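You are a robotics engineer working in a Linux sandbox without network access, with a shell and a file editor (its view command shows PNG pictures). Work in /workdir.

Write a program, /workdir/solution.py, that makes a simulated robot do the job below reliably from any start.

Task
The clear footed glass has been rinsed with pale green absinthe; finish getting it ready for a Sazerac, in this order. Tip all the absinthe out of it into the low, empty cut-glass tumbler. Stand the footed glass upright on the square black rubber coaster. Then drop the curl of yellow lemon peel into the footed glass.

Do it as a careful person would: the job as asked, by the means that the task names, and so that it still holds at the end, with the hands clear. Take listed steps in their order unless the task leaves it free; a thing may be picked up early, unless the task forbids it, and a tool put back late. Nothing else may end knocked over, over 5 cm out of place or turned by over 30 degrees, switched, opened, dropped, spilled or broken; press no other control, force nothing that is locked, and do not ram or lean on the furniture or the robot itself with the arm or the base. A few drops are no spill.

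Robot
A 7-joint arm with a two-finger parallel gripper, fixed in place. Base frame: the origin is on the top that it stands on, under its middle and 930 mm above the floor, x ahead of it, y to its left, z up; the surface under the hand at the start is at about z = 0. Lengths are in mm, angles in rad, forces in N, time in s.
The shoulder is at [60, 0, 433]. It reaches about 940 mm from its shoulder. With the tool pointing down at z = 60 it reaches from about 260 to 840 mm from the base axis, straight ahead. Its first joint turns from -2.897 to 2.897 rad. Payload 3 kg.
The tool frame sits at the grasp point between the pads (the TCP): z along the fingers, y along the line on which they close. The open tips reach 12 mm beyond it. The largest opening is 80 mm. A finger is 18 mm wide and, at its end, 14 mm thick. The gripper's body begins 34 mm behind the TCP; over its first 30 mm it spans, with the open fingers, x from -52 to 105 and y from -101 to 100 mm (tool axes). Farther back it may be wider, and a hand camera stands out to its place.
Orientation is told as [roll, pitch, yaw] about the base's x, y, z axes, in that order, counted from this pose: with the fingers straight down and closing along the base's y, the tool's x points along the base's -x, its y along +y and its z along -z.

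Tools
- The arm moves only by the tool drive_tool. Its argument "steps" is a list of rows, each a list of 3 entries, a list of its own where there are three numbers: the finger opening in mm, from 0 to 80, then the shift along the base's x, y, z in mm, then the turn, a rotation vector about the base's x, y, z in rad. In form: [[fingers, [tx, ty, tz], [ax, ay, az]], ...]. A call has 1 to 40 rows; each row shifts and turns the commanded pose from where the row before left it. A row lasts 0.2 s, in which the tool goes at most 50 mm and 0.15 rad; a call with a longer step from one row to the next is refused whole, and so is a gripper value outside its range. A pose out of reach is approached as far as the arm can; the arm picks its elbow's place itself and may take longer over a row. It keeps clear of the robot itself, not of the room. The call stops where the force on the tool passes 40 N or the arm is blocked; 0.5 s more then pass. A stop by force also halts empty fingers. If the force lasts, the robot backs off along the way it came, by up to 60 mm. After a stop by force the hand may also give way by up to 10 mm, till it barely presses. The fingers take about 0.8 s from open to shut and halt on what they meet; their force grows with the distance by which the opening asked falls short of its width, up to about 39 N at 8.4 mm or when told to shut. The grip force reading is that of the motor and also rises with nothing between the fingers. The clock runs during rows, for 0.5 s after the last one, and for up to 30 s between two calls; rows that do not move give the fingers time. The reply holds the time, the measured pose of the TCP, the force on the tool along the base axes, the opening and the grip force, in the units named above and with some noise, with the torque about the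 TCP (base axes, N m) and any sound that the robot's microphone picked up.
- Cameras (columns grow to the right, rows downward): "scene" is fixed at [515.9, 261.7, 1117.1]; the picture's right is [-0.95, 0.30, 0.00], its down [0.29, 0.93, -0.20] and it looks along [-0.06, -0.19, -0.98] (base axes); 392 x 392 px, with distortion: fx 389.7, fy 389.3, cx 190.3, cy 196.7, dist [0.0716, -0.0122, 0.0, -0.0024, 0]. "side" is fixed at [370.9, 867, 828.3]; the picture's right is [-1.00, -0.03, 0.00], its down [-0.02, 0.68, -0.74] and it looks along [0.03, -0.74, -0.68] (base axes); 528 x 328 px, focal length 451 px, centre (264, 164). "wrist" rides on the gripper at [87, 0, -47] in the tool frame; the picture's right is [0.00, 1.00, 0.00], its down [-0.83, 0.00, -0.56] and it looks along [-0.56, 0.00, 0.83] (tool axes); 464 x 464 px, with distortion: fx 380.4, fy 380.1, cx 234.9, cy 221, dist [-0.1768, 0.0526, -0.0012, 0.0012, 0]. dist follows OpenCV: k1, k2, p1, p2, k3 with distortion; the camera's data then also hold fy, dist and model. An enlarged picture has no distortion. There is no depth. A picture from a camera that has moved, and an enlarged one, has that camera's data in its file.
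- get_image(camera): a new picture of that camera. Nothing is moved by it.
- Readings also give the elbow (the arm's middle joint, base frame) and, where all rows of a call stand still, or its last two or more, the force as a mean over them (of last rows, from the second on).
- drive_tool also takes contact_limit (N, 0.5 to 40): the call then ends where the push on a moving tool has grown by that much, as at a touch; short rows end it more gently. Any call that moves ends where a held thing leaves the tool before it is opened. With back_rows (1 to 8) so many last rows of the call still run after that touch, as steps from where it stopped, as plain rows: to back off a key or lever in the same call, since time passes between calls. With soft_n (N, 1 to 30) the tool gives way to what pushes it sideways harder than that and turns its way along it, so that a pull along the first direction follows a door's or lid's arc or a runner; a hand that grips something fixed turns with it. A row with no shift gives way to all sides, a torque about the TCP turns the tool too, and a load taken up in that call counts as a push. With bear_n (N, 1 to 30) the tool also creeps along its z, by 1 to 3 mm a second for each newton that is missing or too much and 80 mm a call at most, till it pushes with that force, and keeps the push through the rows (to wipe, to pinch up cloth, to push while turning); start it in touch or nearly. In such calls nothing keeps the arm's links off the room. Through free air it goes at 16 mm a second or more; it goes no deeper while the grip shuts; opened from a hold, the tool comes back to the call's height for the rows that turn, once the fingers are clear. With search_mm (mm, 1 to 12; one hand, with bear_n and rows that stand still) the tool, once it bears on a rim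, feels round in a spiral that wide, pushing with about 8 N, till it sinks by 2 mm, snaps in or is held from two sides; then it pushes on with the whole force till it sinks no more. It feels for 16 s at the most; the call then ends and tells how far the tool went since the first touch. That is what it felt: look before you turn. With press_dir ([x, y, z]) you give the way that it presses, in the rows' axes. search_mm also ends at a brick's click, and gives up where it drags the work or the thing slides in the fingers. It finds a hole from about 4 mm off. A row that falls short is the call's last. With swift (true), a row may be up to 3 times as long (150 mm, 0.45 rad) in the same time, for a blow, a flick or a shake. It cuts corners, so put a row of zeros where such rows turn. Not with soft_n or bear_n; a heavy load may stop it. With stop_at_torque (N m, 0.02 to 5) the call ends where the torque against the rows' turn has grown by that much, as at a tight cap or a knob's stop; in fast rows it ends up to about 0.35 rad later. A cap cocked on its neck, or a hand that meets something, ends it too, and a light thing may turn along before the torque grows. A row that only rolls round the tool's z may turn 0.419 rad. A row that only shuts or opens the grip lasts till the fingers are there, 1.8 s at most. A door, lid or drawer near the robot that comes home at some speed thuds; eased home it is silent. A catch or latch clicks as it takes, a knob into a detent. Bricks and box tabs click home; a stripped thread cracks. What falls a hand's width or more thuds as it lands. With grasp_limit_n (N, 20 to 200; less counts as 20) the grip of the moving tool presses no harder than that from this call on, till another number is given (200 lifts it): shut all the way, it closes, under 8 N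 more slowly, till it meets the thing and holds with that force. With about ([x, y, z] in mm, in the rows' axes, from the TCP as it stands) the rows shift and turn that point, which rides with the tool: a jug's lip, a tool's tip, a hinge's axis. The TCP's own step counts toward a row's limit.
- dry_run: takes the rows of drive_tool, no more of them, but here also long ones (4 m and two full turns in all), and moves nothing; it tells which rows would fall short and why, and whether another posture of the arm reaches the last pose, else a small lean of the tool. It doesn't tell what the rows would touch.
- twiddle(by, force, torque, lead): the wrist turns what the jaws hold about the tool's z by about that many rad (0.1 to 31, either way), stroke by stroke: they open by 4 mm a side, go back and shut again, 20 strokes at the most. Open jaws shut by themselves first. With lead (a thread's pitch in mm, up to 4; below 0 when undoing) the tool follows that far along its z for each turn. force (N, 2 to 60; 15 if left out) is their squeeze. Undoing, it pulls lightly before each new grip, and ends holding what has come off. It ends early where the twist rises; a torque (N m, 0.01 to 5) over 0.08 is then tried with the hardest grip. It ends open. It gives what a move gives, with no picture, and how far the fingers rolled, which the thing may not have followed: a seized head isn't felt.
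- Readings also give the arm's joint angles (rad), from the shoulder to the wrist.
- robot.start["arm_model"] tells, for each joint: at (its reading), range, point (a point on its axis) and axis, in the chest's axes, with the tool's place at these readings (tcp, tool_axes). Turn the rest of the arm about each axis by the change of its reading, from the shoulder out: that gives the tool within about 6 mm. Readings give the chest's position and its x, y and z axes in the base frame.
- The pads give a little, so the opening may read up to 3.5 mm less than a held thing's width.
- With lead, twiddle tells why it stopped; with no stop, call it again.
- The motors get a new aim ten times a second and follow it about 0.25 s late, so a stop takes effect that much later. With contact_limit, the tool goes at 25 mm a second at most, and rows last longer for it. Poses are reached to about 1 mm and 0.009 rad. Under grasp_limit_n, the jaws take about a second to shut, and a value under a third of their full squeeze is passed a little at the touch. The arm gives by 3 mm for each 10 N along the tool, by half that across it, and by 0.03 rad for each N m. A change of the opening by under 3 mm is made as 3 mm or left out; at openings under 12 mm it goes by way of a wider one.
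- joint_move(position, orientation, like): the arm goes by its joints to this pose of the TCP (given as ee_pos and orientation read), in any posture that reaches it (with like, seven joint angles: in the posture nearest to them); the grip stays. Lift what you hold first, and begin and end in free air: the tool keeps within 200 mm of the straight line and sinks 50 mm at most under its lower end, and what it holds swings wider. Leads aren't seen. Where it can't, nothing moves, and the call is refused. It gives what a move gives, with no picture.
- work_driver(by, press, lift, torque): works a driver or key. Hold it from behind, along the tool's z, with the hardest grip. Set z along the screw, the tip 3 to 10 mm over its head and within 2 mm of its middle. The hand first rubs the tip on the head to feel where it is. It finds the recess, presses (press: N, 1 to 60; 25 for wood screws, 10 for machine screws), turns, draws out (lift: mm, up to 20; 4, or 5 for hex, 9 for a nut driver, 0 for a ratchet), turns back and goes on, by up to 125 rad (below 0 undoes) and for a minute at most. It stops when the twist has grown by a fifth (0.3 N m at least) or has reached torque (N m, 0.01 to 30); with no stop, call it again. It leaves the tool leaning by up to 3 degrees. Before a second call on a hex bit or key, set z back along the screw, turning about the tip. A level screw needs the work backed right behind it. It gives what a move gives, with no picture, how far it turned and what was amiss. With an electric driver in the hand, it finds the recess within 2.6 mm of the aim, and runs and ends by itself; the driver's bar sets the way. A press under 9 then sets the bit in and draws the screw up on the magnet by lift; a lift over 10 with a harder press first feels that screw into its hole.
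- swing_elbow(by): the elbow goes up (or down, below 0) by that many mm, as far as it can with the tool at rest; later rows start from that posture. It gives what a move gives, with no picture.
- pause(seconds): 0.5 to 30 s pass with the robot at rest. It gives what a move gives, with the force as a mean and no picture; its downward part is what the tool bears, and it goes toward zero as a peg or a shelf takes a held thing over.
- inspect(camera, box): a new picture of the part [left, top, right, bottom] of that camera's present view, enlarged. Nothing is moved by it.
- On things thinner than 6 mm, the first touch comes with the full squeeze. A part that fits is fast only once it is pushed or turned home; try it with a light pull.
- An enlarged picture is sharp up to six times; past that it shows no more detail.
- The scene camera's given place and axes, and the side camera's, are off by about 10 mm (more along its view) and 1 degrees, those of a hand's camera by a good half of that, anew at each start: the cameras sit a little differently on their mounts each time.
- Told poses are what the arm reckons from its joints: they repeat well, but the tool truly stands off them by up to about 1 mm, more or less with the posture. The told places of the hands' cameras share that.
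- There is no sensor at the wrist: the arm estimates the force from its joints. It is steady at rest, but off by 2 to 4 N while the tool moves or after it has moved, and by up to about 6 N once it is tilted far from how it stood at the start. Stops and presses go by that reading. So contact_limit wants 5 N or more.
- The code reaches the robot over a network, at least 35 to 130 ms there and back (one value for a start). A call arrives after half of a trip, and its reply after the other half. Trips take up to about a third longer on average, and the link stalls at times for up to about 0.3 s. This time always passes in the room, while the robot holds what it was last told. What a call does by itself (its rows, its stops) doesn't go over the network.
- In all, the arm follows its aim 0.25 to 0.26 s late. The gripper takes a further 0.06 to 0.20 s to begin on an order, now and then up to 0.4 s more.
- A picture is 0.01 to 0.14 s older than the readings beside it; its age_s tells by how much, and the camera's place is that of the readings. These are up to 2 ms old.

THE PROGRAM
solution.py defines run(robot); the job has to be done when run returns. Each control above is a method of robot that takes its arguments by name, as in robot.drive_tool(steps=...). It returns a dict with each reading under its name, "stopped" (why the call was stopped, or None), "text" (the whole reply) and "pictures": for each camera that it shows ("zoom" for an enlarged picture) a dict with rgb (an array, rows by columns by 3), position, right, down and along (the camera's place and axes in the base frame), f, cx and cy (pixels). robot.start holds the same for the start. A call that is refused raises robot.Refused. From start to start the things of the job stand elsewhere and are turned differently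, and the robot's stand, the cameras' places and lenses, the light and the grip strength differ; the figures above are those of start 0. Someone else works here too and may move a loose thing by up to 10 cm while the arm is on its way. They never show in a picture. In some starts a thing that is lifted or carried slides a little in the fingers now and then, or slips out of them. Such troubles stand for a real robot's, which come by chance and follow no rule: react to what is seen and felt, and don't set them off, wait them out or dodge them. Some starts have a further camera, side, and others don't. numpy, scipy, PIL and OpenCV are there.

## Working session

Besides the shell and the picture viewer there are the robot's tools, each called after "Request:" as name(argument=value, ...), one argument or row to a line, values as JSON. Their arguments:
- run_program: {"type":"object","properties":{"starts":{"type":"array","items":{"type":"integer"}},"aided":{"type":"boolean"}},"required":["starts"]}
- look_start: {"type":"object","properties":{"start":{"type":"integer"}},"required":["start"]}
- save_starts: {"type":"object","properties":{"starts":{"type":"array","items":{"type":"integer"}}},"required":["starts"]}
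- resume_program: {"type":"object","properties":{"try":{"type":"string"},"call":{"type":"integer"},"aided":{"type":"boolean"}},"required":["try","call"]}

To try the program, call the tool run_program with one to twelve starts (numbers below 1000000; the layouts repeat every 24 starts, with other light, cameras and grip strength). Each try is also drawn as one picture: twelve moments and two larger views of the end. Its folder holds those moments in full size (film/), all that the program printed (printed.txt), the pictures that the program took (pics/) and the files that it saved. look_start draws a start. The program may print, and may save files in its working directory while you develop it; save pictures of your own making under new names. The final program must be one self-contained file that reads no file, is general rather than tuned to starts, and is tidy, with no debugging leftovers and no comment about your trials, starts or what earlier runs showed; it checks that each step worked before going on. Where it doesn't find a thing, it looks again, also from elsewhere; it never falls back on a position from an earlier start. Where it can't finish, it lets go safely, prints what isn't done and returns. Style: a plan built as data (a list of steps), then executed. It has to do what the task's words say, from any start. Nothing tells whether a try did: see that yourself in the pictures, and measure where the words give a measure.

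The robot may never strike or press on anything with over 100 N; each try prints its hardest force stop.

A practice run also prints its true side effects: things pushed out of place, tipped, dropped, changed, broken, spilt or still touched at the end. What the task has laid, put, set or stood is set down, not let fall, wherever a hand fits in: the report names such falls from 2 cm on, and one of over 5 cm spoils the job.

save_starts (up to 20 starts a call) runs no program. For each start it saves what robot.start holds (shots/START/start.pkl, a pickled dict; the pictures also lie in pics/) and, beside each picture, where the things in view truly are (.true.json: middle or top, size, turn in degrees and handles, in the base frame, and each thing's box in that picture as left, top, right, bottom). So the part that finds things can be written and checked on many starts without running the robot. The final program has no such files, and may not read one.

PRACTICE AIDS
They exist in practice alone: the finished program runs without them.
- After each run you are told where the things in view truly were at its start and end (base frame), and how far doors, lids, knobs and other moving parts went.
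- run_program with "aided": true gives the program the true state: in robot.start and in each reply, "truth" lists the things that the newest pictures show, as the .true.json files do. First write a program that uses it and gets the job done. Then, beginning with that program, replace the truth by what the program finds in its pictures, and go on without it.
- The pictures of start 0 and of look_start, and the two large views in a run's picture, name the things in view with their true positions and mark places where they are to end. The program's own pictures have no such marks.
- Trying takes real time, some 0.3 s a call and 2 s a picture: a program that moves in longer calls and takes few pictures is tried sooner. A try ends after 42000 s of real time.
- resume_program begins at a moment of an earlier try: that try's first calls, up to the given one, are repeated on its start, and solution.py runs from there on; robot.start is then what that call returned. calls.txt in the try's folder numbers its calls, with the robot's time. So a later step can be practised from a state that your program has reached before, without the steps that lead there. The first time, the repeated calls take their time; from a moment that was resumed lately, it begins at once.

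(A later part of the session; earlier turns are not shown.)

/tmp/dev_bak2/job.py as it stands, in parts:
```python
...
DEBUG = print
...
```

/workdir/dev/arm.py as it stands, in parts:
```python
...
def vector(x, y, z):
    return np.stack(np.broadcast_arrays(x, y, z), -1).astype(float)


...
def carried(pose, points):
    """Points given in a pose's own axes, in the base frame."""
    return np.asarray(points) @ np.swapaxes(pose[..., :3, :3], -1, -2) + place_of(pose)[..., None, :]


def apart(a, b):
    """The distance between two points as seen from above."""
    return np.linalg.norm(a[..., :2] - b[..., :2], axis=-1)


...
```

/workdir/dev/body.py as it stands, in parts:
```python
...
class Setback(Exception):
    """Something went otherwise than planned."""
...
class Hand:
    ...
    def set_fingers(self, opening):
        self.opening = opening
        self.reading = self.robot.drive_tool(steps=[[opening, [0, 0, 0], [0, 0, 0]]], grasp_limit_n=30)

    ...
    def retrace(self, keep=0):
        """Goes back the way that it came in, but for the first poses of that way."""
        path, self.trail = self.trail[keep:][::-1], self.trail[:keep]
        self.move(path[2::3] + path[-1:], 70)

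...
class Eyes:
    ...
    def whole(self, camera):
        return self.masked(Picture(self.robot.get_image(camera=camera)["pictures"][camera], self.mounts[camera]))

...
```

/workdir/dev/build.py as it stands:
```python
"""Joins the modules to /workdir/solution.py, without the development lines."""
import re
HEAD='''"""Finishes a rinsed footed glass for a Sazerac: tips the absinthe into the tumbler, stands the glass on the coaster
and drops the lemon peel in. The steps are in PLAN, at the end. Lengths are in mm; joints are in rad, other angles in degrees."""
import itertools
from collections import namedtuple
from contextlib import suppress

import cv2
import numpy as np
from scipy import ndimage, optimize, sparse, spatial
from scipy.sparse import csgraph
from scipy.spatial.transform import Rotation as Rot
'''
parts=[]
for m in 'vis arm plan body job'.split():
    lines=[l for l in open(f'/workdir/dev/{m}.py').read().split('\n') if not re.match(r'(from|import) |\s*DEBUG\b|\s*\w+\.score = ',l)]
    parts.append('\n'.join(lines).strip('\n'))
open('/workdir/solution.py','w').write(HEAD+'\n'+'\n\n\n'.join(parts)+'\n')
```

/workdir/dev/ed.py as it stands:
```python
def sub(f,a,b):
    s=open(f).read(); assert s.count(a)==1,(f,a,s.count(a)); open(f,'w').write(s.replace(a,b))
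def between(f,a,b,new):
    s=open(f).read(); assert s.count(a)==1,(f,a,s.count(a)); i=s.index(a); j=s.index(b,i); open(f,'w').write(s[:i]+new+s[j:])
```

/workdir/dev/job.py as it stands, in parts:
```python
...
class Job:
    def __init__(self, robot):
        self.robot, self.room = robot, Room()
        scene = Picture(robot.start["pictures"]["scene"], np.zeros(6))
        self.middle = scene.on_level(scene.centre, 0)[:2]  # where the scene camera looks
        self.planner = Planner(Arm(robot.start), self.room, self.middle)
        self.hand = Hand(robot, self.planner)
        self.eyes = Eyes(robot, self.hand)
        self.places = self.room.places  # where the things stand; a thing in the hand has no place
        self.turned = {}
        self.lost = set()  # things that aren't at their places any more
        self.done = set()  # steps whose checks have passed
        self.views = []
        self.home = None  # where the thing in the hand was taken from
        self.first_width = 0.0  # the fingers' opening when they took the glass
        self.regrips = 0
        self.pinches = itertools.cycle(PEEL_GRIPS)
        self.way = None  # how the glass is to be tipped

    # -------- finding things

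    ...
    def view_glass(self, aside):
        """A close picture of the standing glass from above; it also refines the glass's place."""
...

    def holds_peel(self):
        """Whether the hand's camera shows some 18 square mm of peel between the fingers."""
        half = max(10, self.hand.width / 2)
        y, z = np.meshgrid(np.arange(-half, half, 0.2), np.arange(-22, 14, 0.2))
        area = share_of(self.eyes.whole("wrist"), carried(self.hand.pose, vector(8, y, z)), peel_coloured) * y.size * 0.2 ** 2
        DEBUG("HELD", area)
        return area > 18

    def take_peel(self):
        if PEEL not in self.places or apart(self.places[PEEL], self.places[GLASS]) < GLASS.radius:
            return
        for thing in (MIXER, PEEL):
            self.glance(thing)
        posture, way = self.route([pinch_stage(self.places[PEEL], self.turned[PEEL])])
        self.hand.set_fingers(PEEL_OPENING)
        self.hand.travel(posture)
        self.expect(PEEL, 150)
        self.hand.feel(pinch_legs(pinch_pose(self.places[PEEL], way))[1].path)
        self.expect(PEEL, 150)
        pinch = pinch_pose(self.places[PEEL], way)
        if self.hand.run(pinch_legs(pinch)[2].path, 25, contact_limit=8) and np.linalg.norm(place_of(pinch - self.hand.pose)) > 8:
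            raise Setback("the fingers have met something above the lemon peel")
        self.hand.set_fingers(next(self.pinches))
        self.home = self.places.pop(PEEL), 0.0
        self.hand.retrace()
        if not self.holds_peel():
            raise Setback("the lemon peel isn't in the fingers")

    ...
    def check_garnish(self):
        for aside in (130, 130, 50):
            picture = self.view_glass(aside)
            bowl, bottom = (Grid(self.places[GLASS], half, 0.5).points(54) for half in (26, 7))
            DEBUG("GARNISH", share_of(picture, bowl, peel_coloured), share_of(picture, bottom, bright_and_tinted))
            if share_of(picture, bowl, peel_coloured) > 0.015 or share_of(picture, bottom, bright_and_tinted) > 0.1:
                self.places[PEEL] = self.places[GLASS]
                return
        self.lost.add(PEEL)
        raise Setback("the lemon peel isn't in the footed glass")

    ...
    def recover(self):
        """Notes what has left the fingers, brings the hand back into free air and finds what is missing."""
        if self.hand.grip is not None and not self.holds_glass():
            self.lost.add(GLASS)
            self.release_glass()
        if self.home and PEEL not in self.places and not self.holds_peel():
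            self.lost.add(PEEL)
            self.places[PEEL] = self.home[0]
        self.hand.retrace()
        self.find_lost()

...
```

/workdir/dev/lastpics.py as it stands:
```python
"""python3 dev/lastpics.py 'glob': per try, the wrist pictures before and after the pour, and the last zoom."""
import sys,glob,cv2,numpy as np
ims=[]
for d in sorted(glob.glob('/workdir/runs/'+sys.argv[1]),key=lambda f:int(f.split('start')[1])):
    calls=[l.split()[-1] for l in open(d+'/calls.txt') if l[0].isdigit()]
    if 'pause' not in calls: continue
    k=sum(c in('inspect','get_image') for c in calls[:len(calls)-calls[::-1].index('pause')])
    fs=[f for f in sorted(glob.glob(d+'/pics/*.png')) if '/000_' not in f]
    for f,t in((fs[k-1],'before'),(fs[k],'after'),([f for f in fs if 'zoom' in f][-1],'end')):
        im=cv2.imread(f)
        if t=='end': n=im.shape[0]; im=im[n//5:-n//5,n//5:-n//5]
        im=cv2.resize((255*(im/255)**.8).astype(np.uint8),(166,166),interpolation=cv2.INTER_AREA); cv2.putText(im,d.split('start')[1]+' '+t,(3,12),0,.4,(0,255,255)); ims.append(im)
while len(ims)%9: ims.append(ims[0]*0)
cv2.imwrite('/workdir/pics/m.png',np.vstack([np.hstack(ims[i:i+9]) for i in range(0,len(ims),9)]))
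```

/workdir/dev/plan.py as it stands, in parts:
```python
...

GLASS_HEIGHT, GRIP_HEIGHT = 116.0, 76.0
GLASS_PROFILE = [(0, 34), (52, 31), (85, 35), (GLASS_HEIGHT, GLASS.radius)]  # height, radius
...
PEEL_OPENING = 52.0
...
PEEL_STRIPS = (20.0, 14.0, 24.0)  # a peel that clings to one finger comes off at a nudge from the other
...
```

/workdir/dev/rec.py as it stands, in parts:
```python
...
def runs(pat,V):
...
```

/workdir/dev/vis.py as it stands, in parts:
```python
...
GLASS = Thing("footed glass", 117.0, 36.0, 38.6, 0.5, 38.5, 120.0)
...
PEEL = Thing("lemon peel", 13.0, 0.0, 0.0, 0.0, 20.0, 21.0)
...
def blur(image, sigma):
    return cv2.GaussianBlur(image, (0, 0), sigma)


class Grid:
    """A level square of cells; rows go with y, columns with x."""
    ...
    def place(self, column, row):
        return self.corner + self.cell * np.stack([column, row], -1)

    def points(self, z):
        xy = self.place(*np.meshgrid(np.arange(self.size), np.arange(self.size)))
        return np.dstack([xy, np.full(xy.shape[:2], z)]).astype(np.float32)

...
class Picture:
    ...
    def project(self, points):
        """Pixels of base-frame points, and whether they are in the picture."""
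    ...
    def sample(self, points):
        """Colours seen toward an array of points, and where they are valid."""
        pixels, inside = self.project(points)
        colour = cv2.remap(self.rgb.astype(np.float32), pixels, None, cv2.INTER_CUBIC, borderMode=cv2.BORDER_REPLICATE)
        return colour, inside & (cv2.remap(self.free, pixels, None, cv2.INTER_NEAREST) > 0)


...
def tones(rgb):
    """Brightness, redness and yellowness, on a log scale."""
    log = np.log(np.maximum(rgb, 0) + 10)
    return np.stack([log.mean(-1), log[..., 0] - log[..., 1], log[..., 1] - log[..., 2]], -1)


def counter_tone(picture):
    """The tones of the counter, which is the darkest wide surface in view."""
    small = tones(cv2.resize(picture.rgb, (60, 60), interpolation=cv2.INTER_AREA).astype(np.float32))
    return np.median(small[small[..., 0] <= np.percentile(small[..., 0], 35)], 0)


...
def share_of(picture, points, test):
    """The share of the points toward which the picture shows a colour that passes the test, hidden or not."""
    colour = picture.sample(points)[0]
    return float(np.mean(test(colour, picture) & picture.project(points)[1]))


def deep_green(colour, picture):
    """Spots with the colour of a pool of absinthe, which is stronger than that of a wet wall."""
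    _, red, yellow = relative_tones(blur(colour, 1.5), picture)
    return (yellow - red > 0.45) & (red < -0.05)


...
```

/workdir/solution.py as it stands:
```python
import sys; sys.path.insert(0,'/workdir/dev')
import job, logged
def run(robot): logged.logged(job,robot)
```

View /workdir/pics/m.png

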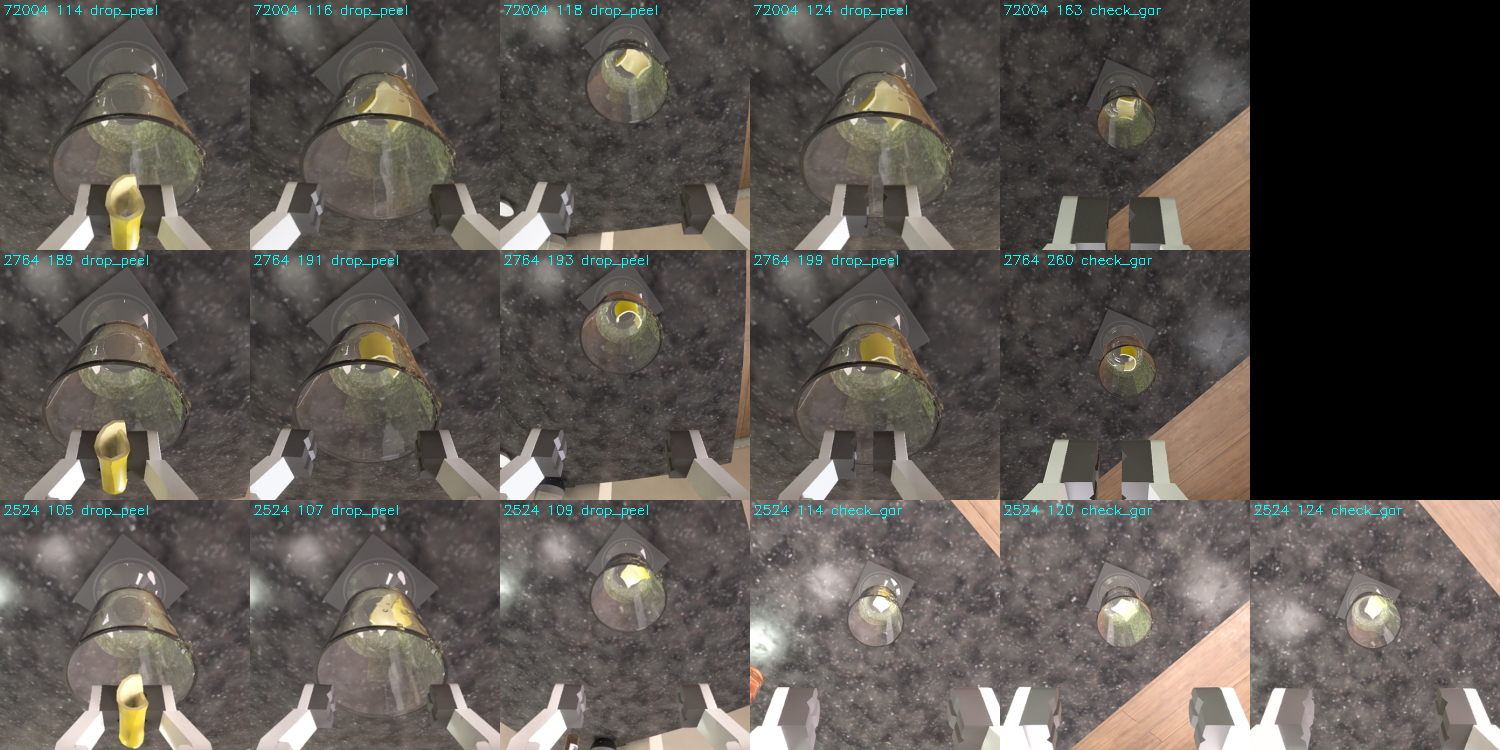

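```bash
cd /workdir/dev && cat > t23.py <<'E'
import sys; sys.path.insert(0,'/workdir/dev')
import body as V; from body import *; from rec import runs
def brightened(before, after, points):
    a,b=(tones(blur(p.sample(points)[0],1))[...,0] for p in (before,after)); return b-a
for s,D in runs(sys.argv[1],V):
    C=[c for c in D['calls'] if c['who'] and c['who'][0]=='drop_peel' and c['name']=='get_image']
    if len(C)<2: continue
    g=np.array(C[0]['T']['G']['centre'][:2]); out=[]
    for xy in (g,g+[60,0],g-[60,0],g+[0,60],g-[0,60]):
        G=Grid(xy,22,.5); d=brightened(C[0]['pic'],C[1]['pic'],G.points(54)); ok=C[0]['pic'].project(G.points(54))[1]
        ex=counter_tone(C[1]['pic'])[0]-counter_tone(C[0]['pic'])[0]
        out.append([round(float(np.mean((d-ex>t)&ok)),3) for t in(.2,.35)])
    print(s,np.round(np.degrees(C[0]['orientation'][1])),round(float(ex),2),out)
E
python3 t23.py '02[89]*'
```

```text
2476 0.0 0.02 [[0.249, 0.117], [0.0, 0.0], [0.0, 0.0], [0.0, 0.0], [0.0, 0.0]]
2524 0.0 -0.05 [[0.347, 0.264], [0.001, 0.0], [0.0, 0.0], [0.0, 0.0], [0.0, 0.0]]
2644 0.0 0.04 [[0.491, 0.431], [0.0, 0.0], [0.0, 0.0], [0.0, 0.0], [0.0, 0.0]]
2644 0.0 0.04 [[0.298, 0.22], [0.0, 0.0], [0.0, 0.0], [0.0, 0.0], [0.0, 0.0]]
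2692 0.0 0.01 [[0.221, 0.113], [0.002, 0.0], [0.0, 0.0], [0.0, 0.0], [0.0, 0.0]]
2764 0.0 -0.05 [[0.065, 0.039], [0.018, 0.0], [0.0, 0.0], [0.0, 0.0], [0.0, 0.0]]
72004 0.0 -0.07 [[0.297, 0.226], [0.0, 0.0], [0.0, 0.0], [0.0, 0.0], [0.0, 0.0]]
240007 0.0 0.01 [[0.232, 0.152], [0.0, 0.0], [0.003, 0.0], [0.002, 0.0], [0.0, 0.0]]
600010 30.0 0.02 [[0.193, 0.097], [0.181, 0.146], [0.0, 0.0], [0.0, 0.0], [0.168, 0.137]]
```

```bash
cd /workdir/dev && python3 - <<'E'
from ed import *
between('job.py','    def holds_peel(','    def take_peel','''    def holds_peel(self, picture):
        """Whether a picture of the hand's camera shows some 18 square mm of peel between the fingers."""
        half = max(10, self.hand.width / 2)
        y, z = np.meshgrid(np.arange(-half, half, 0.2), np.arange(-22, 14, 0.2))
        area = share_of(picture, carried(self.hand.pose, vector(8, y, z)), peel_coloured) * y.size * 0.2 ** 2
        DEBUG("HELD", area)
        return area > 18

''')
sub('job.py','''        if not self.holds_peel():
            raise Setback("the lemon peel isn't in the fingers")''','''        if not self.holds_peel(self.eyes.whole("wrist")):
            raise Setback("the lemon peel isn't in the fingers")''')
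between('job.py','''        if not self.holds_peel():
            raise Setback("the lemon peel has slipped''','            picture = self.view_glass(aside)','''        before = self.eyes.whole("wrist")
        if not self.holds_peel(before):
            raise Setback("the lemon peel has slipped out of the fingers")
        self.hand.set_fingers(PEEL_OPENING)
        for opening in PEEL_STRIPS:
            after = self.eyes.whole("wrist")
            if not self.holds_peel(after):
                DEBUG("LANDED", brightened(before, after, Grid(self.places[GLASS], 22, 0.5).points(BOWL_BOTTOM)))
                self.landed = brightened(before, after, Grid(self.places[GLASS], 22, 0.5).points(BOWL_BOTTOM)) > 0.04
                break
            self.hand.set_fingers(opening)
            self.hand.set_fingers(PEEL_OPENING + 8)
        self.places[PEEL] = self.places[GLASS]
        self.hand.retrace()

    def check_garnish(self):
        """A peel that wasn't seen to land in the bowl is looked for there from above."""
        if self.landed:
            return
        for aside in (130, 130, 50):
''')
sub('job.py','.points(54) for half','.points(BOWL_BOTTOM) for half')
sub('job.py','PEEL not in self.places and not self.holds_peel():','PEEL not in self.places and not self.holds_peel(self.eyes.whole("wrist")):')
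sub('job.py','apart(self.places[PEEL], self.places[GLASS]) < GLASS.radius:','apart(self.places[PEEL], self.places[GLASS]) < GLASS.radius + 12:')
sub('job.py','''        self.way = None  # how the glass is to be tipped
''','''        self.way = None  # how the glass is to be tipped
        self.landed = False  # whether the peel has been seen to land in the glass
''')
sub('plan.py','GLASS_HEIGHT, GRIP_HEIGHT = 116.0, 76.0','GLASS_HEIGHT, GRIP_HEIGHT, BOWL_BOTTOM = 116.0, 76.0, 54.0')
sub('vis.py','def deep_green(','''def brightened(before, after, points):
    """The share of the points toward which some colour has become clearly brighter between two pictures from one place."""
    old, new = (np.log(np.maximum(blur(p.sample(points)[0], 1), 0) + 10) - counter_tone(p)[0] for p in (before, after))
    return float(np.mean((new - old).max(-1) > 0.3))


def deep_green(''')
s=open('t23.py').read()
s=s[:s.index('def brightened')]+s[s.index('for s,D'):s.index('    for xy in')]+"    print(s,[round(brightened(C[0]['pic'],C[1]['pic'],Grid(xy,22,.5).points(54)),3) for xy in (g,g+[60,0],g-[60,0],g+[0,60],g-[0,60])])\n"
open('t23.py','w').write(s)
E
python3 t23.py '02[89]*'; cd ..; python3 dev/lastpics.py '022*'
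```

```text
2476 [0.343, 0.0, 0.0, 0.0, 0.0]
2524 [0.36, 0.0, 0.0, 0.0, 0.0]
2644 [0.48, 0.0, 0.0, 0.0, 0.0]
2644 [0.358, 0.0, 0.0, 0.0, 0.0]
2692 [0.286, 0.0, 0.0, 0.0, 0.0]
2764 [0.225, 0.004, 0.0, 0.0, 0.0]
72004 [0.298, 0.0, 0.0, 0.0, 0.0]
240007 [0.287, 0.0, 0.0, 0.001, 0.0]
600010 [0.333, 0.173, 0.0, 0.0, 0.155]
```

View /workdir/pics/m.png

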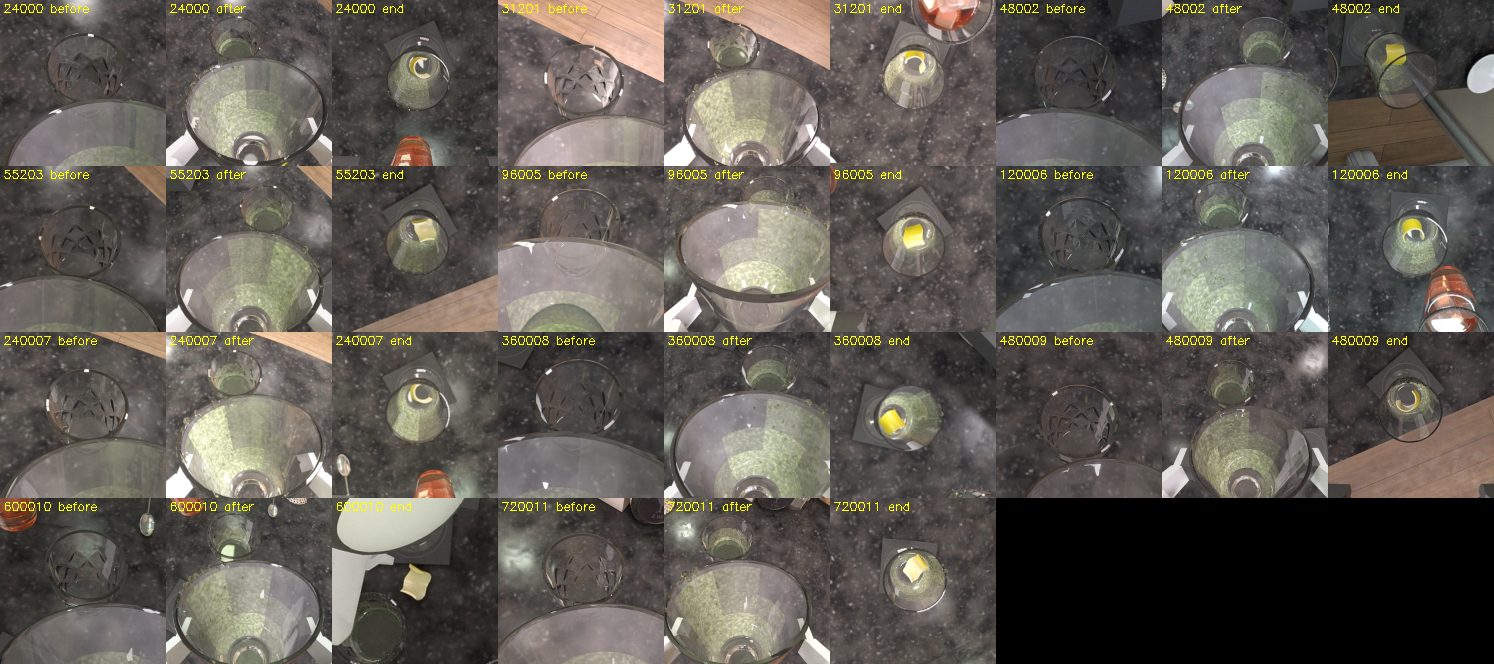

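```bash
cd /workdir && sed -i 's/points(BOWL_BOTTOM)) > 0.04/points(BOWL_BOTTOM)) > 0.1/' dev/job.py && python3 dev/build.py && cp solution.py dev/final_v4.py && python3 -c "import solution" && grep -n "DEBUG\|\.score" solution.py; python3 -m pyflakes solution.py 2>&1 | head; wc -l solution.py
```

```text
python3.13: No module named pyflakes
1534 solution.py
```

Request:
run_program(
  starts=[5004,5005,5006,5007,5008,5009,5010,5011,5012,5013,5014,5015],
)

```text
start 5004: the program ran to its end; ended at 162 s after 109 calls; force stops 0; side effects: none; picture: runs/030_start5004/film.png
truly, at the start (base frame, mm): footed glass middle [536.0, 135.0, 58.0], turned 102.0 degrees; cut-glass tumbler middle [733.0, 184.0, 42.0], turned -113.0 degrees; rubber coaster middle [478.0, -43.0, 2.0], turned -134.0 degrees; lemon peel middle [169.0, 200.0, 13.0]; ice cube middle [388.0, 319.0, 105.0], turned 38.0 degrees; ice cube middle [396.0, 300.0, 91.0], turned -65.0 degrees; ice cube middle [406.0, 329.0, 90.0], turned 27.0 degrees; mixing glass middle [387.0, 320.0, 75.0], turned 0.0 degrees
truly, at the end (base frame, mm): footed glass middle [475.0, -46.0, 62.0], turned 46.0 degrees; cut-glass tumbler middle [733.0, 184.0, 42.0], turned -113.0 degrees; rubber coaster middle [478.0, -43.0, 2.0], turned -134.0 degrees; lemon peel middle [476.0, -57.0, 53.0]; ice cube middle [396.0, 300.0, 91.0], turned -65.0 degrees; ice cube middle [388.0, 319.0, 105.0], turned 38.0 degrees; ice cube middle [406.0, 329.0, 90.0], turned 27.0 degrees
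truly, parts that move: atomiser button slides from 0 (shut) to 4 (open) mm: -0 at the start, -0 to -0 on the way, -0 at the end; gift box lid turns from 0 (shut) to 170 (open) degrees: -0 at the start, -0 to -0 on the way, -0 at the end

start 5005: the program ran to its end; ended at 157 s after 108 calls; force stops 0; side effects: none; picture: runs/030_start5005/film.png
truly, at the start (base frame, mm): footed glass middle [330.0, 557.0, 58.0], turned 51.0 degrees; cut-glass tumbler middle [244.0, 426.0, 42.0], turned -107.0 degrees; rubber coaster middle [198.0, 263.0, 2.0], turned -176.0 degrees; lemon peel middle [517.0, 446.0, 13.0]; ice cube middle [489.0, 165.0, 105.0], turned -97.0 degrees; ice cube middle [469.0, 172.0, 91.0], turned 160.0 degrees; ice cube middle [482.0, 145.0, 90.0], turned -108.0 degrees; mixing glass middle [490.0, 165.0, 75.0], turned -135.0 degrees
truly, at the end (base frame, mm): footed glass middle [199.0, 264.0, 62.0], turned 106.0 degrees; cut-glass tumbler middle [244.0, 426.0, 42.0], turned -107.0 degrees; rubber coaster middle [198.0, 263.0, 2.0], turned -176.0 degrees; lemon peel middle [211.0, 258.0, 55.0]; ice cube middle [489.0, 165.0, 105.0], turned -97.0 degrees; mixing glass middle [490.0, 165.0, 75.0], turned -135.0 degrees

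start 5006: the program ran to its end; ended at 199 s after 147 calls; force stops 0; side effects: none; picture: runs/030_start5006/film.png
truly, at the start (base frame, mm): footed glass middle [419.0, 10.0, 58.0], turned -66.0 degrees; cut-glass tumbler middle [603.0, 30.0, 42.0], turned -138.0 degrees; rubber coaster middle [383.0, 384.0, 2.0], turned -99.0 degrees; lemon peel middle [169.0, 200.0, 13.0]; ice cube middle [388.0, 488.0, 105.0], turned 38.0 degrees; ice cube middle [406.0, 498.0, 90.0], turned 27.0 degrees
truly, at the end (base frame, mm): footed glass middle [387.0, 384.0, 62.0], turned 24.0 degrees; cut-glass tumbler middle [603.0, 30.0, 42.0], turned -138.0 degrees; rubber coaster middle [383.0, 384.0, 2.0], turned -98.0 degrees; lemon peel middle [372.0, 388.0, 59.0]; ice cube middle [388.0, 488.0, 105.0], turned 38.0 degrees; ice cube middle [396.0, 469.0, 91.0], turned -65.0 degrees; ice cube middle [406.0, 498.0, 90.0], turned 27.0 degrees; mixing glass middle [387.0, 489.0, 75.0], turned 0.0 degrees

start 5007: the program ran to its end; ended at 250 s after 146 calls; force stops 0; side effects: none; picture: runs/030_start5007/film.png
truly, at the start (base frame, mm): footed glass middle [317.0, -127.0, 58.0], turned -103.0 degrees; cut-glass tumbler middle [383.0, -504.0, 42.0], turned 74.0 degrees; rubber coaster middle [443.0, 38.0, 2.0], turned 94.0 degrees; lemon peel middle [226.0, -13.0, 13.0]
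truly, at the end (base frame, mm): footed glass middle [443.0, 43.0, 62.0], turned -131.0 degrees; cut-glass tumbler middle [383.0, -504.0, 42.0], turned 74.0 degrees; rubber coaster middle [443.0, 38.0, 2.0], turned 94.0 degrees; lemon peel middle [436.0, 48.0, 53.0]; ice cube middle [600.0, -62.0, 105.0], turned -7.0 degrees; atomiser cap middle [356.0, 305.0, 111.0], turned -45.0 degrees; atomiser button middle [356.0, 305.0, 113.0], slid to -0.0 (shut 0.0, open 4.0); ice cube middle [592.0, -81.0, 91.0], turned -110.0 degrees; ice cube middle [620.0, -68.0, 90.0], turned -18.0 degrees; soda water bottle middle [256.0, 308.0, 140.0], turned -45.0 degrees; mixing glass middle [600.0, -61.0, 75.0], turned -45.0 degrees; absinthe atomiser middle [356.0, 305.0, 53.0], turned -45.0 degrees; small white dish middle [427.0, 265.0, 10.0], turned -45.0 degrees
truly, parts that move: atomiser button slides from 0 (shut) to 4 (open) mm: -0 at the start, -0 to -0 on the way, -0 at the end; right bar cupboard drawer slides from 0 (shut) to 455 (open) mm: 0 at the start, 0 to 0 on the way, 0 at the end
Setback in the step 'tip the absinthe into the tumbler': the footed glass has slid in the fingers.
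Setback in the step 'tip the absinthe into the tumbler': the footed glass has slid in the fingers.

start 5008: the program ran to its end; ended at 168 s after 103 calls; force stops 0; side effects: none; picture: runs/030_start5008/film.png
truly, at the start (base frame, mm): footed glass middle [260.0, -212.0, 58.0], turned 52.0 degrees; cut-glass tumbler middle [465.0, -383.0, 42.0], turned 34.0 degrees; rubber coaster middle [379.0, 67.0, 2.0], turned 65.0 degrees; lemon peel middle [261.0, 22.0, 13.0]; ice cube middle [550.0, 2.0, 105.0], turned -7.0 degrees; ice cube middle [543.0, -18.0, 91.0], turned -110.0 degrees; ice cube middle [570.0, -4.0, 90.0], turned -18.0 degrees; mixing glass middle [550.0, 3.0, 75.0], turned -45.0 degrees; bar spoon middle [745.0, -83.0, 8.0], turned -140.0 degrees
truly, at the end (base frame, mm): footed glass middle [378.0, 69.0, 62.0], turned 79.0 degrees; cut-glass tumbler middle [465.0, -383.0, 42.0], turned 34.0 degrees; rubber coaster middle [379.0, 67.0, 2.0], turned 65.0 degrees; lemon peel middle [375.0, 71.0, 56.0]; ice cube middle [550.0, 2.0, 105.0], turned -7.0 degrees; ice cube middle [543.0, -18.0, 91.0], turned -110.0 degrees; soda bottle cap middle [206.0, 372.0, 270.0], turned -45.0 degrees; ice cube middle [570.0, -4.0, 90.0], turned -18.0 degrees; mixing glass middle [550.0, 3.0, 75.0], turned -45.0 degrees; atomiser cap middle [306.0, 369.0, 111.0], turned -45.0 degrees; atomiser button middle [306.0, 369.0, 113.0], slid to -0.0 (shut 0.0, open 4.0); soda water bottle middle [206.0, 372.0, 140.0], turned -45.0 degrees; small white dish middle [377.0, 328.0, 10.0], turned -45.0 degrees; absinthe atomiser middle [306.0, 369.0, 53.0], turned -45.0 degrees
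truly, parts that move: top left bar cupboard drawer slides from 0 (shut) to 455 (open) mm: 0 at the start, 0 to 0 on the way, 0 at the end; second left bar cupboard drawer slides from 0 (shut) to 455 (open) mm: 0 at the start, 0 to 0 on the way, 0 at the end; atomiser button slides from 0 (shut) to 4 (open) mm: -0 at the start, -0 to -0 on the way, -0 at the end

start 5009: the program ran to its end; ended at 167 s after 105 calls; force stops 0; side effects: none; picture: runs/030_start5009/film.png
truly, at the start (base frame, mm): footed glass middle [306.0, -240.0, 58.0], turned -117.0 degrees; cut-glass tumbler middle [558.0, -401.0, 42.0], turned -119.0 degrees; rubber coaster middle [443.0, -140.0, 2.0], turned 179.0 degrees; lemon peel middle [191.0, 22.0, 13.0]
truly, at the end (base frame, mm): footed glass middle [442.0, -141.0, 62.0], turned -104.0 degrees; cut-glass tumbler middle [558.0, -401.0, 42.0], turned -119.0 degrees; rubber coaster middle [443.0, -140.0, 2.0], turned 179.0 degrees; lemon peel middle [443.0, -133.0, 57.0]; ice cube middle [528.0, 10.0, 105.0], turned -7.0 degrees; ice cube middle [521.0, -10.0, 91.0], turned -110.0 degrees; ice cube middle [548.0, 3.0, 90.0], turned -18.0 degrees; mixing glass middle [528.0, 11.0, 75.0], turned -45.0 degrees
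truly, parts that move: gift box lid turns from 0 (shut) to 170 (open) degrees: -0 at the start, -0 to -0 on the way, -0 at the end

start 5010: the program ran to its end; ended at 170 s after 106 calls; force stops 0; side effects: none; picture: runs/030_start5010/film.png
truly, at the start (base frame, mm): footed glass middle [474.0, 172.0, 58.0], turned 109.0 degrees; cut-glass tumbler middle [556.0, 41.0, 42.0], turned 132.0 degrees; rubber coaster middle [349.0, 320.0, 2.0], turned 29.0 degrees; lemon peel middle [219.0, 200.0, 13.0]; soda bottle cap middle [32.0, 449.0, 270.0], turned 0.0 degrees; soda water bottle middle [32.0, 449.0, 140.0], turned 0.0 degrees; ice cube middle [537.0, 430.0, 105.0], turned 38.0 degrees; ice cube middle [545.0, 411.0, 91.0], turned -65.0 degrees
truly, at the end (base frame, mm): footed glass middle [350.0, 320.0, 62.0], turned 155.0 degrees; cut-glass tumbler middle [556.0, 41.0, 42.0], turned 132.0 degrees; rubber coaster middle [349.0, 320.0, 2.0], turned 29.0 degrees; lemon peel middle [349.0, 324.0, 57.0]; soda bottle cap middle [32.0, 449.0, 270.0], turned 0.0 degrees; ice cube middle [537.0, 430.0, 105.0], turned 38.0 degrees; ice cube middle [545.0, 411.0, 91.0], turned -65.0 degrees; atomiser cap middle [105.0, 517.0, 111.0], turned 0.0 degrees; atomiser button middle [105.0, 517.0, 113.0], slid to -0.0 (shut 0.0, open 4.0); ice cube middle [555.0, 440.0, 90.0], turned 27.0 degrees; soda water bottle middle [32.0, 449.0, 140.0], turned 0.0 degrees; mixing glass middle [536.0, 431.0, 75.0], turned 0.0 degrees; absinthe atomiser middle [105.0, 517.0, 53.0], turned 0.0 degrees; small white dish middle [184.0, 539.0, 10.0], turned 0.0 degrees
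truly, parts that move: atomiser button slides from 0 (shut) to 4 (open) mm: -0 at the start, -0 to -0 on the way, -0 at the end; top left bar cupboard drawer slides from 0 (shut) to 455 (open) mm: 0 at the start, 0 to 0 on the way, 0 at the end; second left bar cupboard drawer slides from 0 (shut) to 455 (open) mm: 0 at the start, 0 to 0 on the way, 0 at the end

start 5011: the program ran to its end; ended at 170 s after 112 calls; force stops 0; side effects: none; picture: runs/030_start5011/film.png
truly, at the start (base frame, mm): footed glass middle [378.0, 175.0, 58.0], turned 9.0 degrees; cut-glass tumbler middle [531.0, 90.0, 42.0], turned -91.0 degrees; rubber coaster middle [273.0, 344.0, 2.0], turned 117.0 degrees; lemon peel middle [169.0, 200.0, 13.0]; ice cube middle [388.0, 473.0, 105.0], turned 38.0 degrees; ice cube middle [396.0, 454.0, 91.0], turned -65.0 degrees; ice cube middle [406.0, 483.0, 90.0], turned 27.0 degrees; mixing glass middle [387.0, 474.0, 75.0], turned 0.0 degrees; soda water bottle middle [-117.0, 492.0, 140.0], turned 0.0 degrees
truly, at the end (base frame, mm): footed glass middle [269.0, 343.0, 62.0], turned -153.0 degrees; cut-glass tumbler middle [531.0, 90.0, 42.0], turned -92.0 degrees; rubber coaster middle [273.0, 344.0, 2.0], turned 117.0 degrees; lemon peel middle [268.0, 336.0, 57.0]; ice cube middle [388.0, 473.0, 105.0], turned 38.0 degrees; ice cube middle [396.0, 454.0, 91.0], turned -65.0 degrees; ice cube middle [406.0, 483.0, 90.0], turned 27.0 degrees; mixing glass middle [387.0, 474.0, 75.0], turned 0.0 degrees
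truly, parts that move: atomiser button slides from 0 (shut) to 4 (open) mm: -0 at the start, -0 to -0 on the way, -0 at the end; top left bar cupboard drawer slides from 0 (shut) to 455 (open) mm: 0 at the start, 0 to 0 on the way, 0 at the end; second left bar cupboard drawer slides from 0 (shut) to 455 (open) mm: 0 at the start, 0 to 0 on the way, 0 at the end

start 5012: the program ran to its end; ended at 172 s after 109 calls; force stops 0; side effects: none; picture: runs/030_start5012/film.png
truly, at the start (base frame, mm): footed glass middle [200.0, -327.0, 58.0], turned 48.0 degrees; cut-glass tumbler middle [366.0, -334.0, 42.0], turned -71.0 degrees; rubber coaster middle [521.0, -208.0, 2.0], turned 59.0 degrees; lemon peel middle [226.0, 57.0, 13.0]
truly, at the end (base frame, mm): footed glass middle [521.0, -210.0, 62.0], turned 42.0 degrees; cut-glass tumbler middle [366.0, -334.0, 42.0], turned -71.0 degrees; rubber coaster middle [521.0, -208.0, 2.0], turned 59.0 degrees; lemon peel middle [532.0, -211.0, 53.0]; ice cube middle [429.0, -49.0, 105.0], turned -7.0 degrees; ice cube middle [421.0, -69.0, 91.0], turned -110.0 degrees; ice cube middle [449.0, -55.0, 90.0], turned -18.0 degrees; mixing glass middle [429.0, -48.0, 75.0], turned -45.0 degrees; julep strainer middle [759.0, -81.0, 11.0], turned -49.0 degrees; bar spoon middle [710.0, -48.0, 8.0], turned -140.0 degrees
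truly, parts that move: atomiser button slides from 0 (shut) to 4 (open) mm: -0 at the start, -0 to -0 on the way, -0 at the end; right bar cupboard drawer slides from 0 (shut) to 455 (open) mm: 0 at the start, 0 to 0 on the way, 0 at the end; top left bar cupboard drawer slides from 0 (shut) to 455 (open) mm: 0 at the start, 0 to 0 on the way, 0 at the end; gift box lid turns from 0 (shut) to 170 (open) degrees: -0 at the start, -0 to -0 on the way, -0 at the end; second left bar cupboard drawer slides from 0 (shut) to 455 (open) mm: 0 at the start, 0 to 0 on the way, 0 at the end

start 5013: the program ran to its end; ended at 170 s after 111 calls; force stops 0; side effects: none; picture: runs/030_start5013/film.png
truly, at the start (base frame, mm): footed glass middle [422.0, 103.0, 58.0], turned 31.0 degrees; cut-glass tumbler middle [782.0, 177.0, 42.0], turned 80.0 degrees; rubber coaster middle [590.0, 116.0, 2.0], turned -109.0 degrees; lemon peel middle [169.0, 200.0, 13.0]; soda water bottle middle [-31.0, 449.0, 140.0], turned 0.0 degrees; ice cube middle [475.0, 430.0, 105.0], turned 38.0 degrees; ice cube middle [483.0, 411.0, 91.0], turned -65.0 degrees; ice cube middle [493.0, 440.0, 90.0], turned 27.0 degrees; mixing glass middle [474.0, 431.0, 75.0], turned 0.0 degrees
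truly, at the end (base frame, mm): footed glass middle [589.0, 112.0, 62.0], turned 6.0 degrees; cut-glass tumbler middle [782.0, 177.0, 42.0], turned 80.0 degrees; rubber coaster middle [590.0, 116.0, 2.0], turned -109.0 degrees; lemon peel middle [584.0, 117.0, 58.0]; ice cube middle [483.0, 411.0, 91.0], turned -65.0 degrees; ice cube middle [475.0, 430.0, 105.0], turned 38.0 degrees; ice cube middle [493.0, 440.0, 90.0], turned 27.0 degrees; mixing glass middle [474.0, 431.0, 75.0], turned 0.0 degrees
truly, parts that move: atomiser button slides from 0 (shut) to 4 (open) mm: -0 at the start, -0 to -0 on the way, -0 at the end; gift box lid turns from 0 (shut) to 170 (open) degrees: -0 at the start, -0 to -0 on the way, -0 at the end

start 5014: the program ran to its end; ended at 195 s after 125 calls; force stops 0; side effects: none; picture: runs/030_start5014/film.png
truly, at the start (base frame, mm): footed glass middle [398.0, -46.0, 58.0], turned -21.0 degrees; cut-glass tumbler middle [593.0, 224.0, 42.0], turned 2.0 degrees; rubber coaster middle [325.0, 107.0, 2.0], turned 123.0 degrees; lemon peel middle [219.0, 200.0, 13.0]
truly, at the end (base frame, mm): footed glass middle [326.0, 105.0, 62.0], turned 17.0 degrees; cut-glass tumbler middle [593.0, 224.0, 42.0], turned 2.0 degrees; rubber coaster middle [325.0, 107.0, 2.0], turned 123.0 degrees; lemon peel middle [337.0, 109.0, 54.0]; ice cube middle [438.0, 297.0, 105.0], turned 38.0 degrees; ice cube middle [456.0, 307.0, 90.0], turned 27.0 degrees; mixing glass middle [437.0, 298.0, 75.0], turned 0.0 degrees
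truly, parts that move: atomiser button slides from 0 (shut) to 4 (open) mm: -0 at the start, -0 to -0 on the way, -0 at the end; gift box lid turns from 0 (shut) to 170 (open) degrees: -0 at the start, -0 to -0 on the way, -0 at the end; second left bar cupboard drawer slides from 0 (shut) to 455 (open) mm: 0 at the start, 0 to 0 on the way, 0 at the end

start 5015: the program ran to its end; ended at 183 s after 148 calls; force stops 0; side effects: none; picture: runs/030_start5015/film.png
truly, at the start (base frame, mm): footed glass middle [426.0, 619.0, 58.0], turned 78.0 degrees; cut-glass tumbler middle [186.0, 337.0, 42.0], turned 83.0 degrees; rubber coaster middle [322.0, 499.0, 2.0], turned 32.0 degrees; lemon peel middle [517.0, 446.0, 13.0]; ice cube middle [433.0, 221.0, 105.0], turned -97.0 degrees; ice cube middle [413.0, 228.0, 91.0], turned 160.0 degrees; ice cube middle [427.0, 201.0, 90.0], turned -108.0 degrees
truly, at the end (base frame, mm): footed glass middle [327.0, 500.0, 62.0], turned 47.0 degrees; cut-glass tumbler middle [186.0, 337.0, 42.0], turned 83.0 degrees; rubber coaster middle [322.0, 499.0, 2.0], turned 32.0 degrees; lemon peel middle [333.0, 494.0, 58.0]; ice cube middle [413.0, 228.0, 91.0], turned 160.0 degrees; ice cube middle [433.0, 221.0, 105.0], turned -97.0 degrees; ice cube middle [427.0, 201.0, 90.0], turned -108.0 degrees; mixing glass middle [434.0, 221.0, 75.0], turned -135.0 degrees
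truly, parts that move: atomiser button slides from 0 (shut) to 4 (open) mm: -0 at the start, -0 to -0 on the way, -0 at the end
```

```bash
cd /workdir; python3 dev/lastpics.py '030*'
```

```text
(no output)
```

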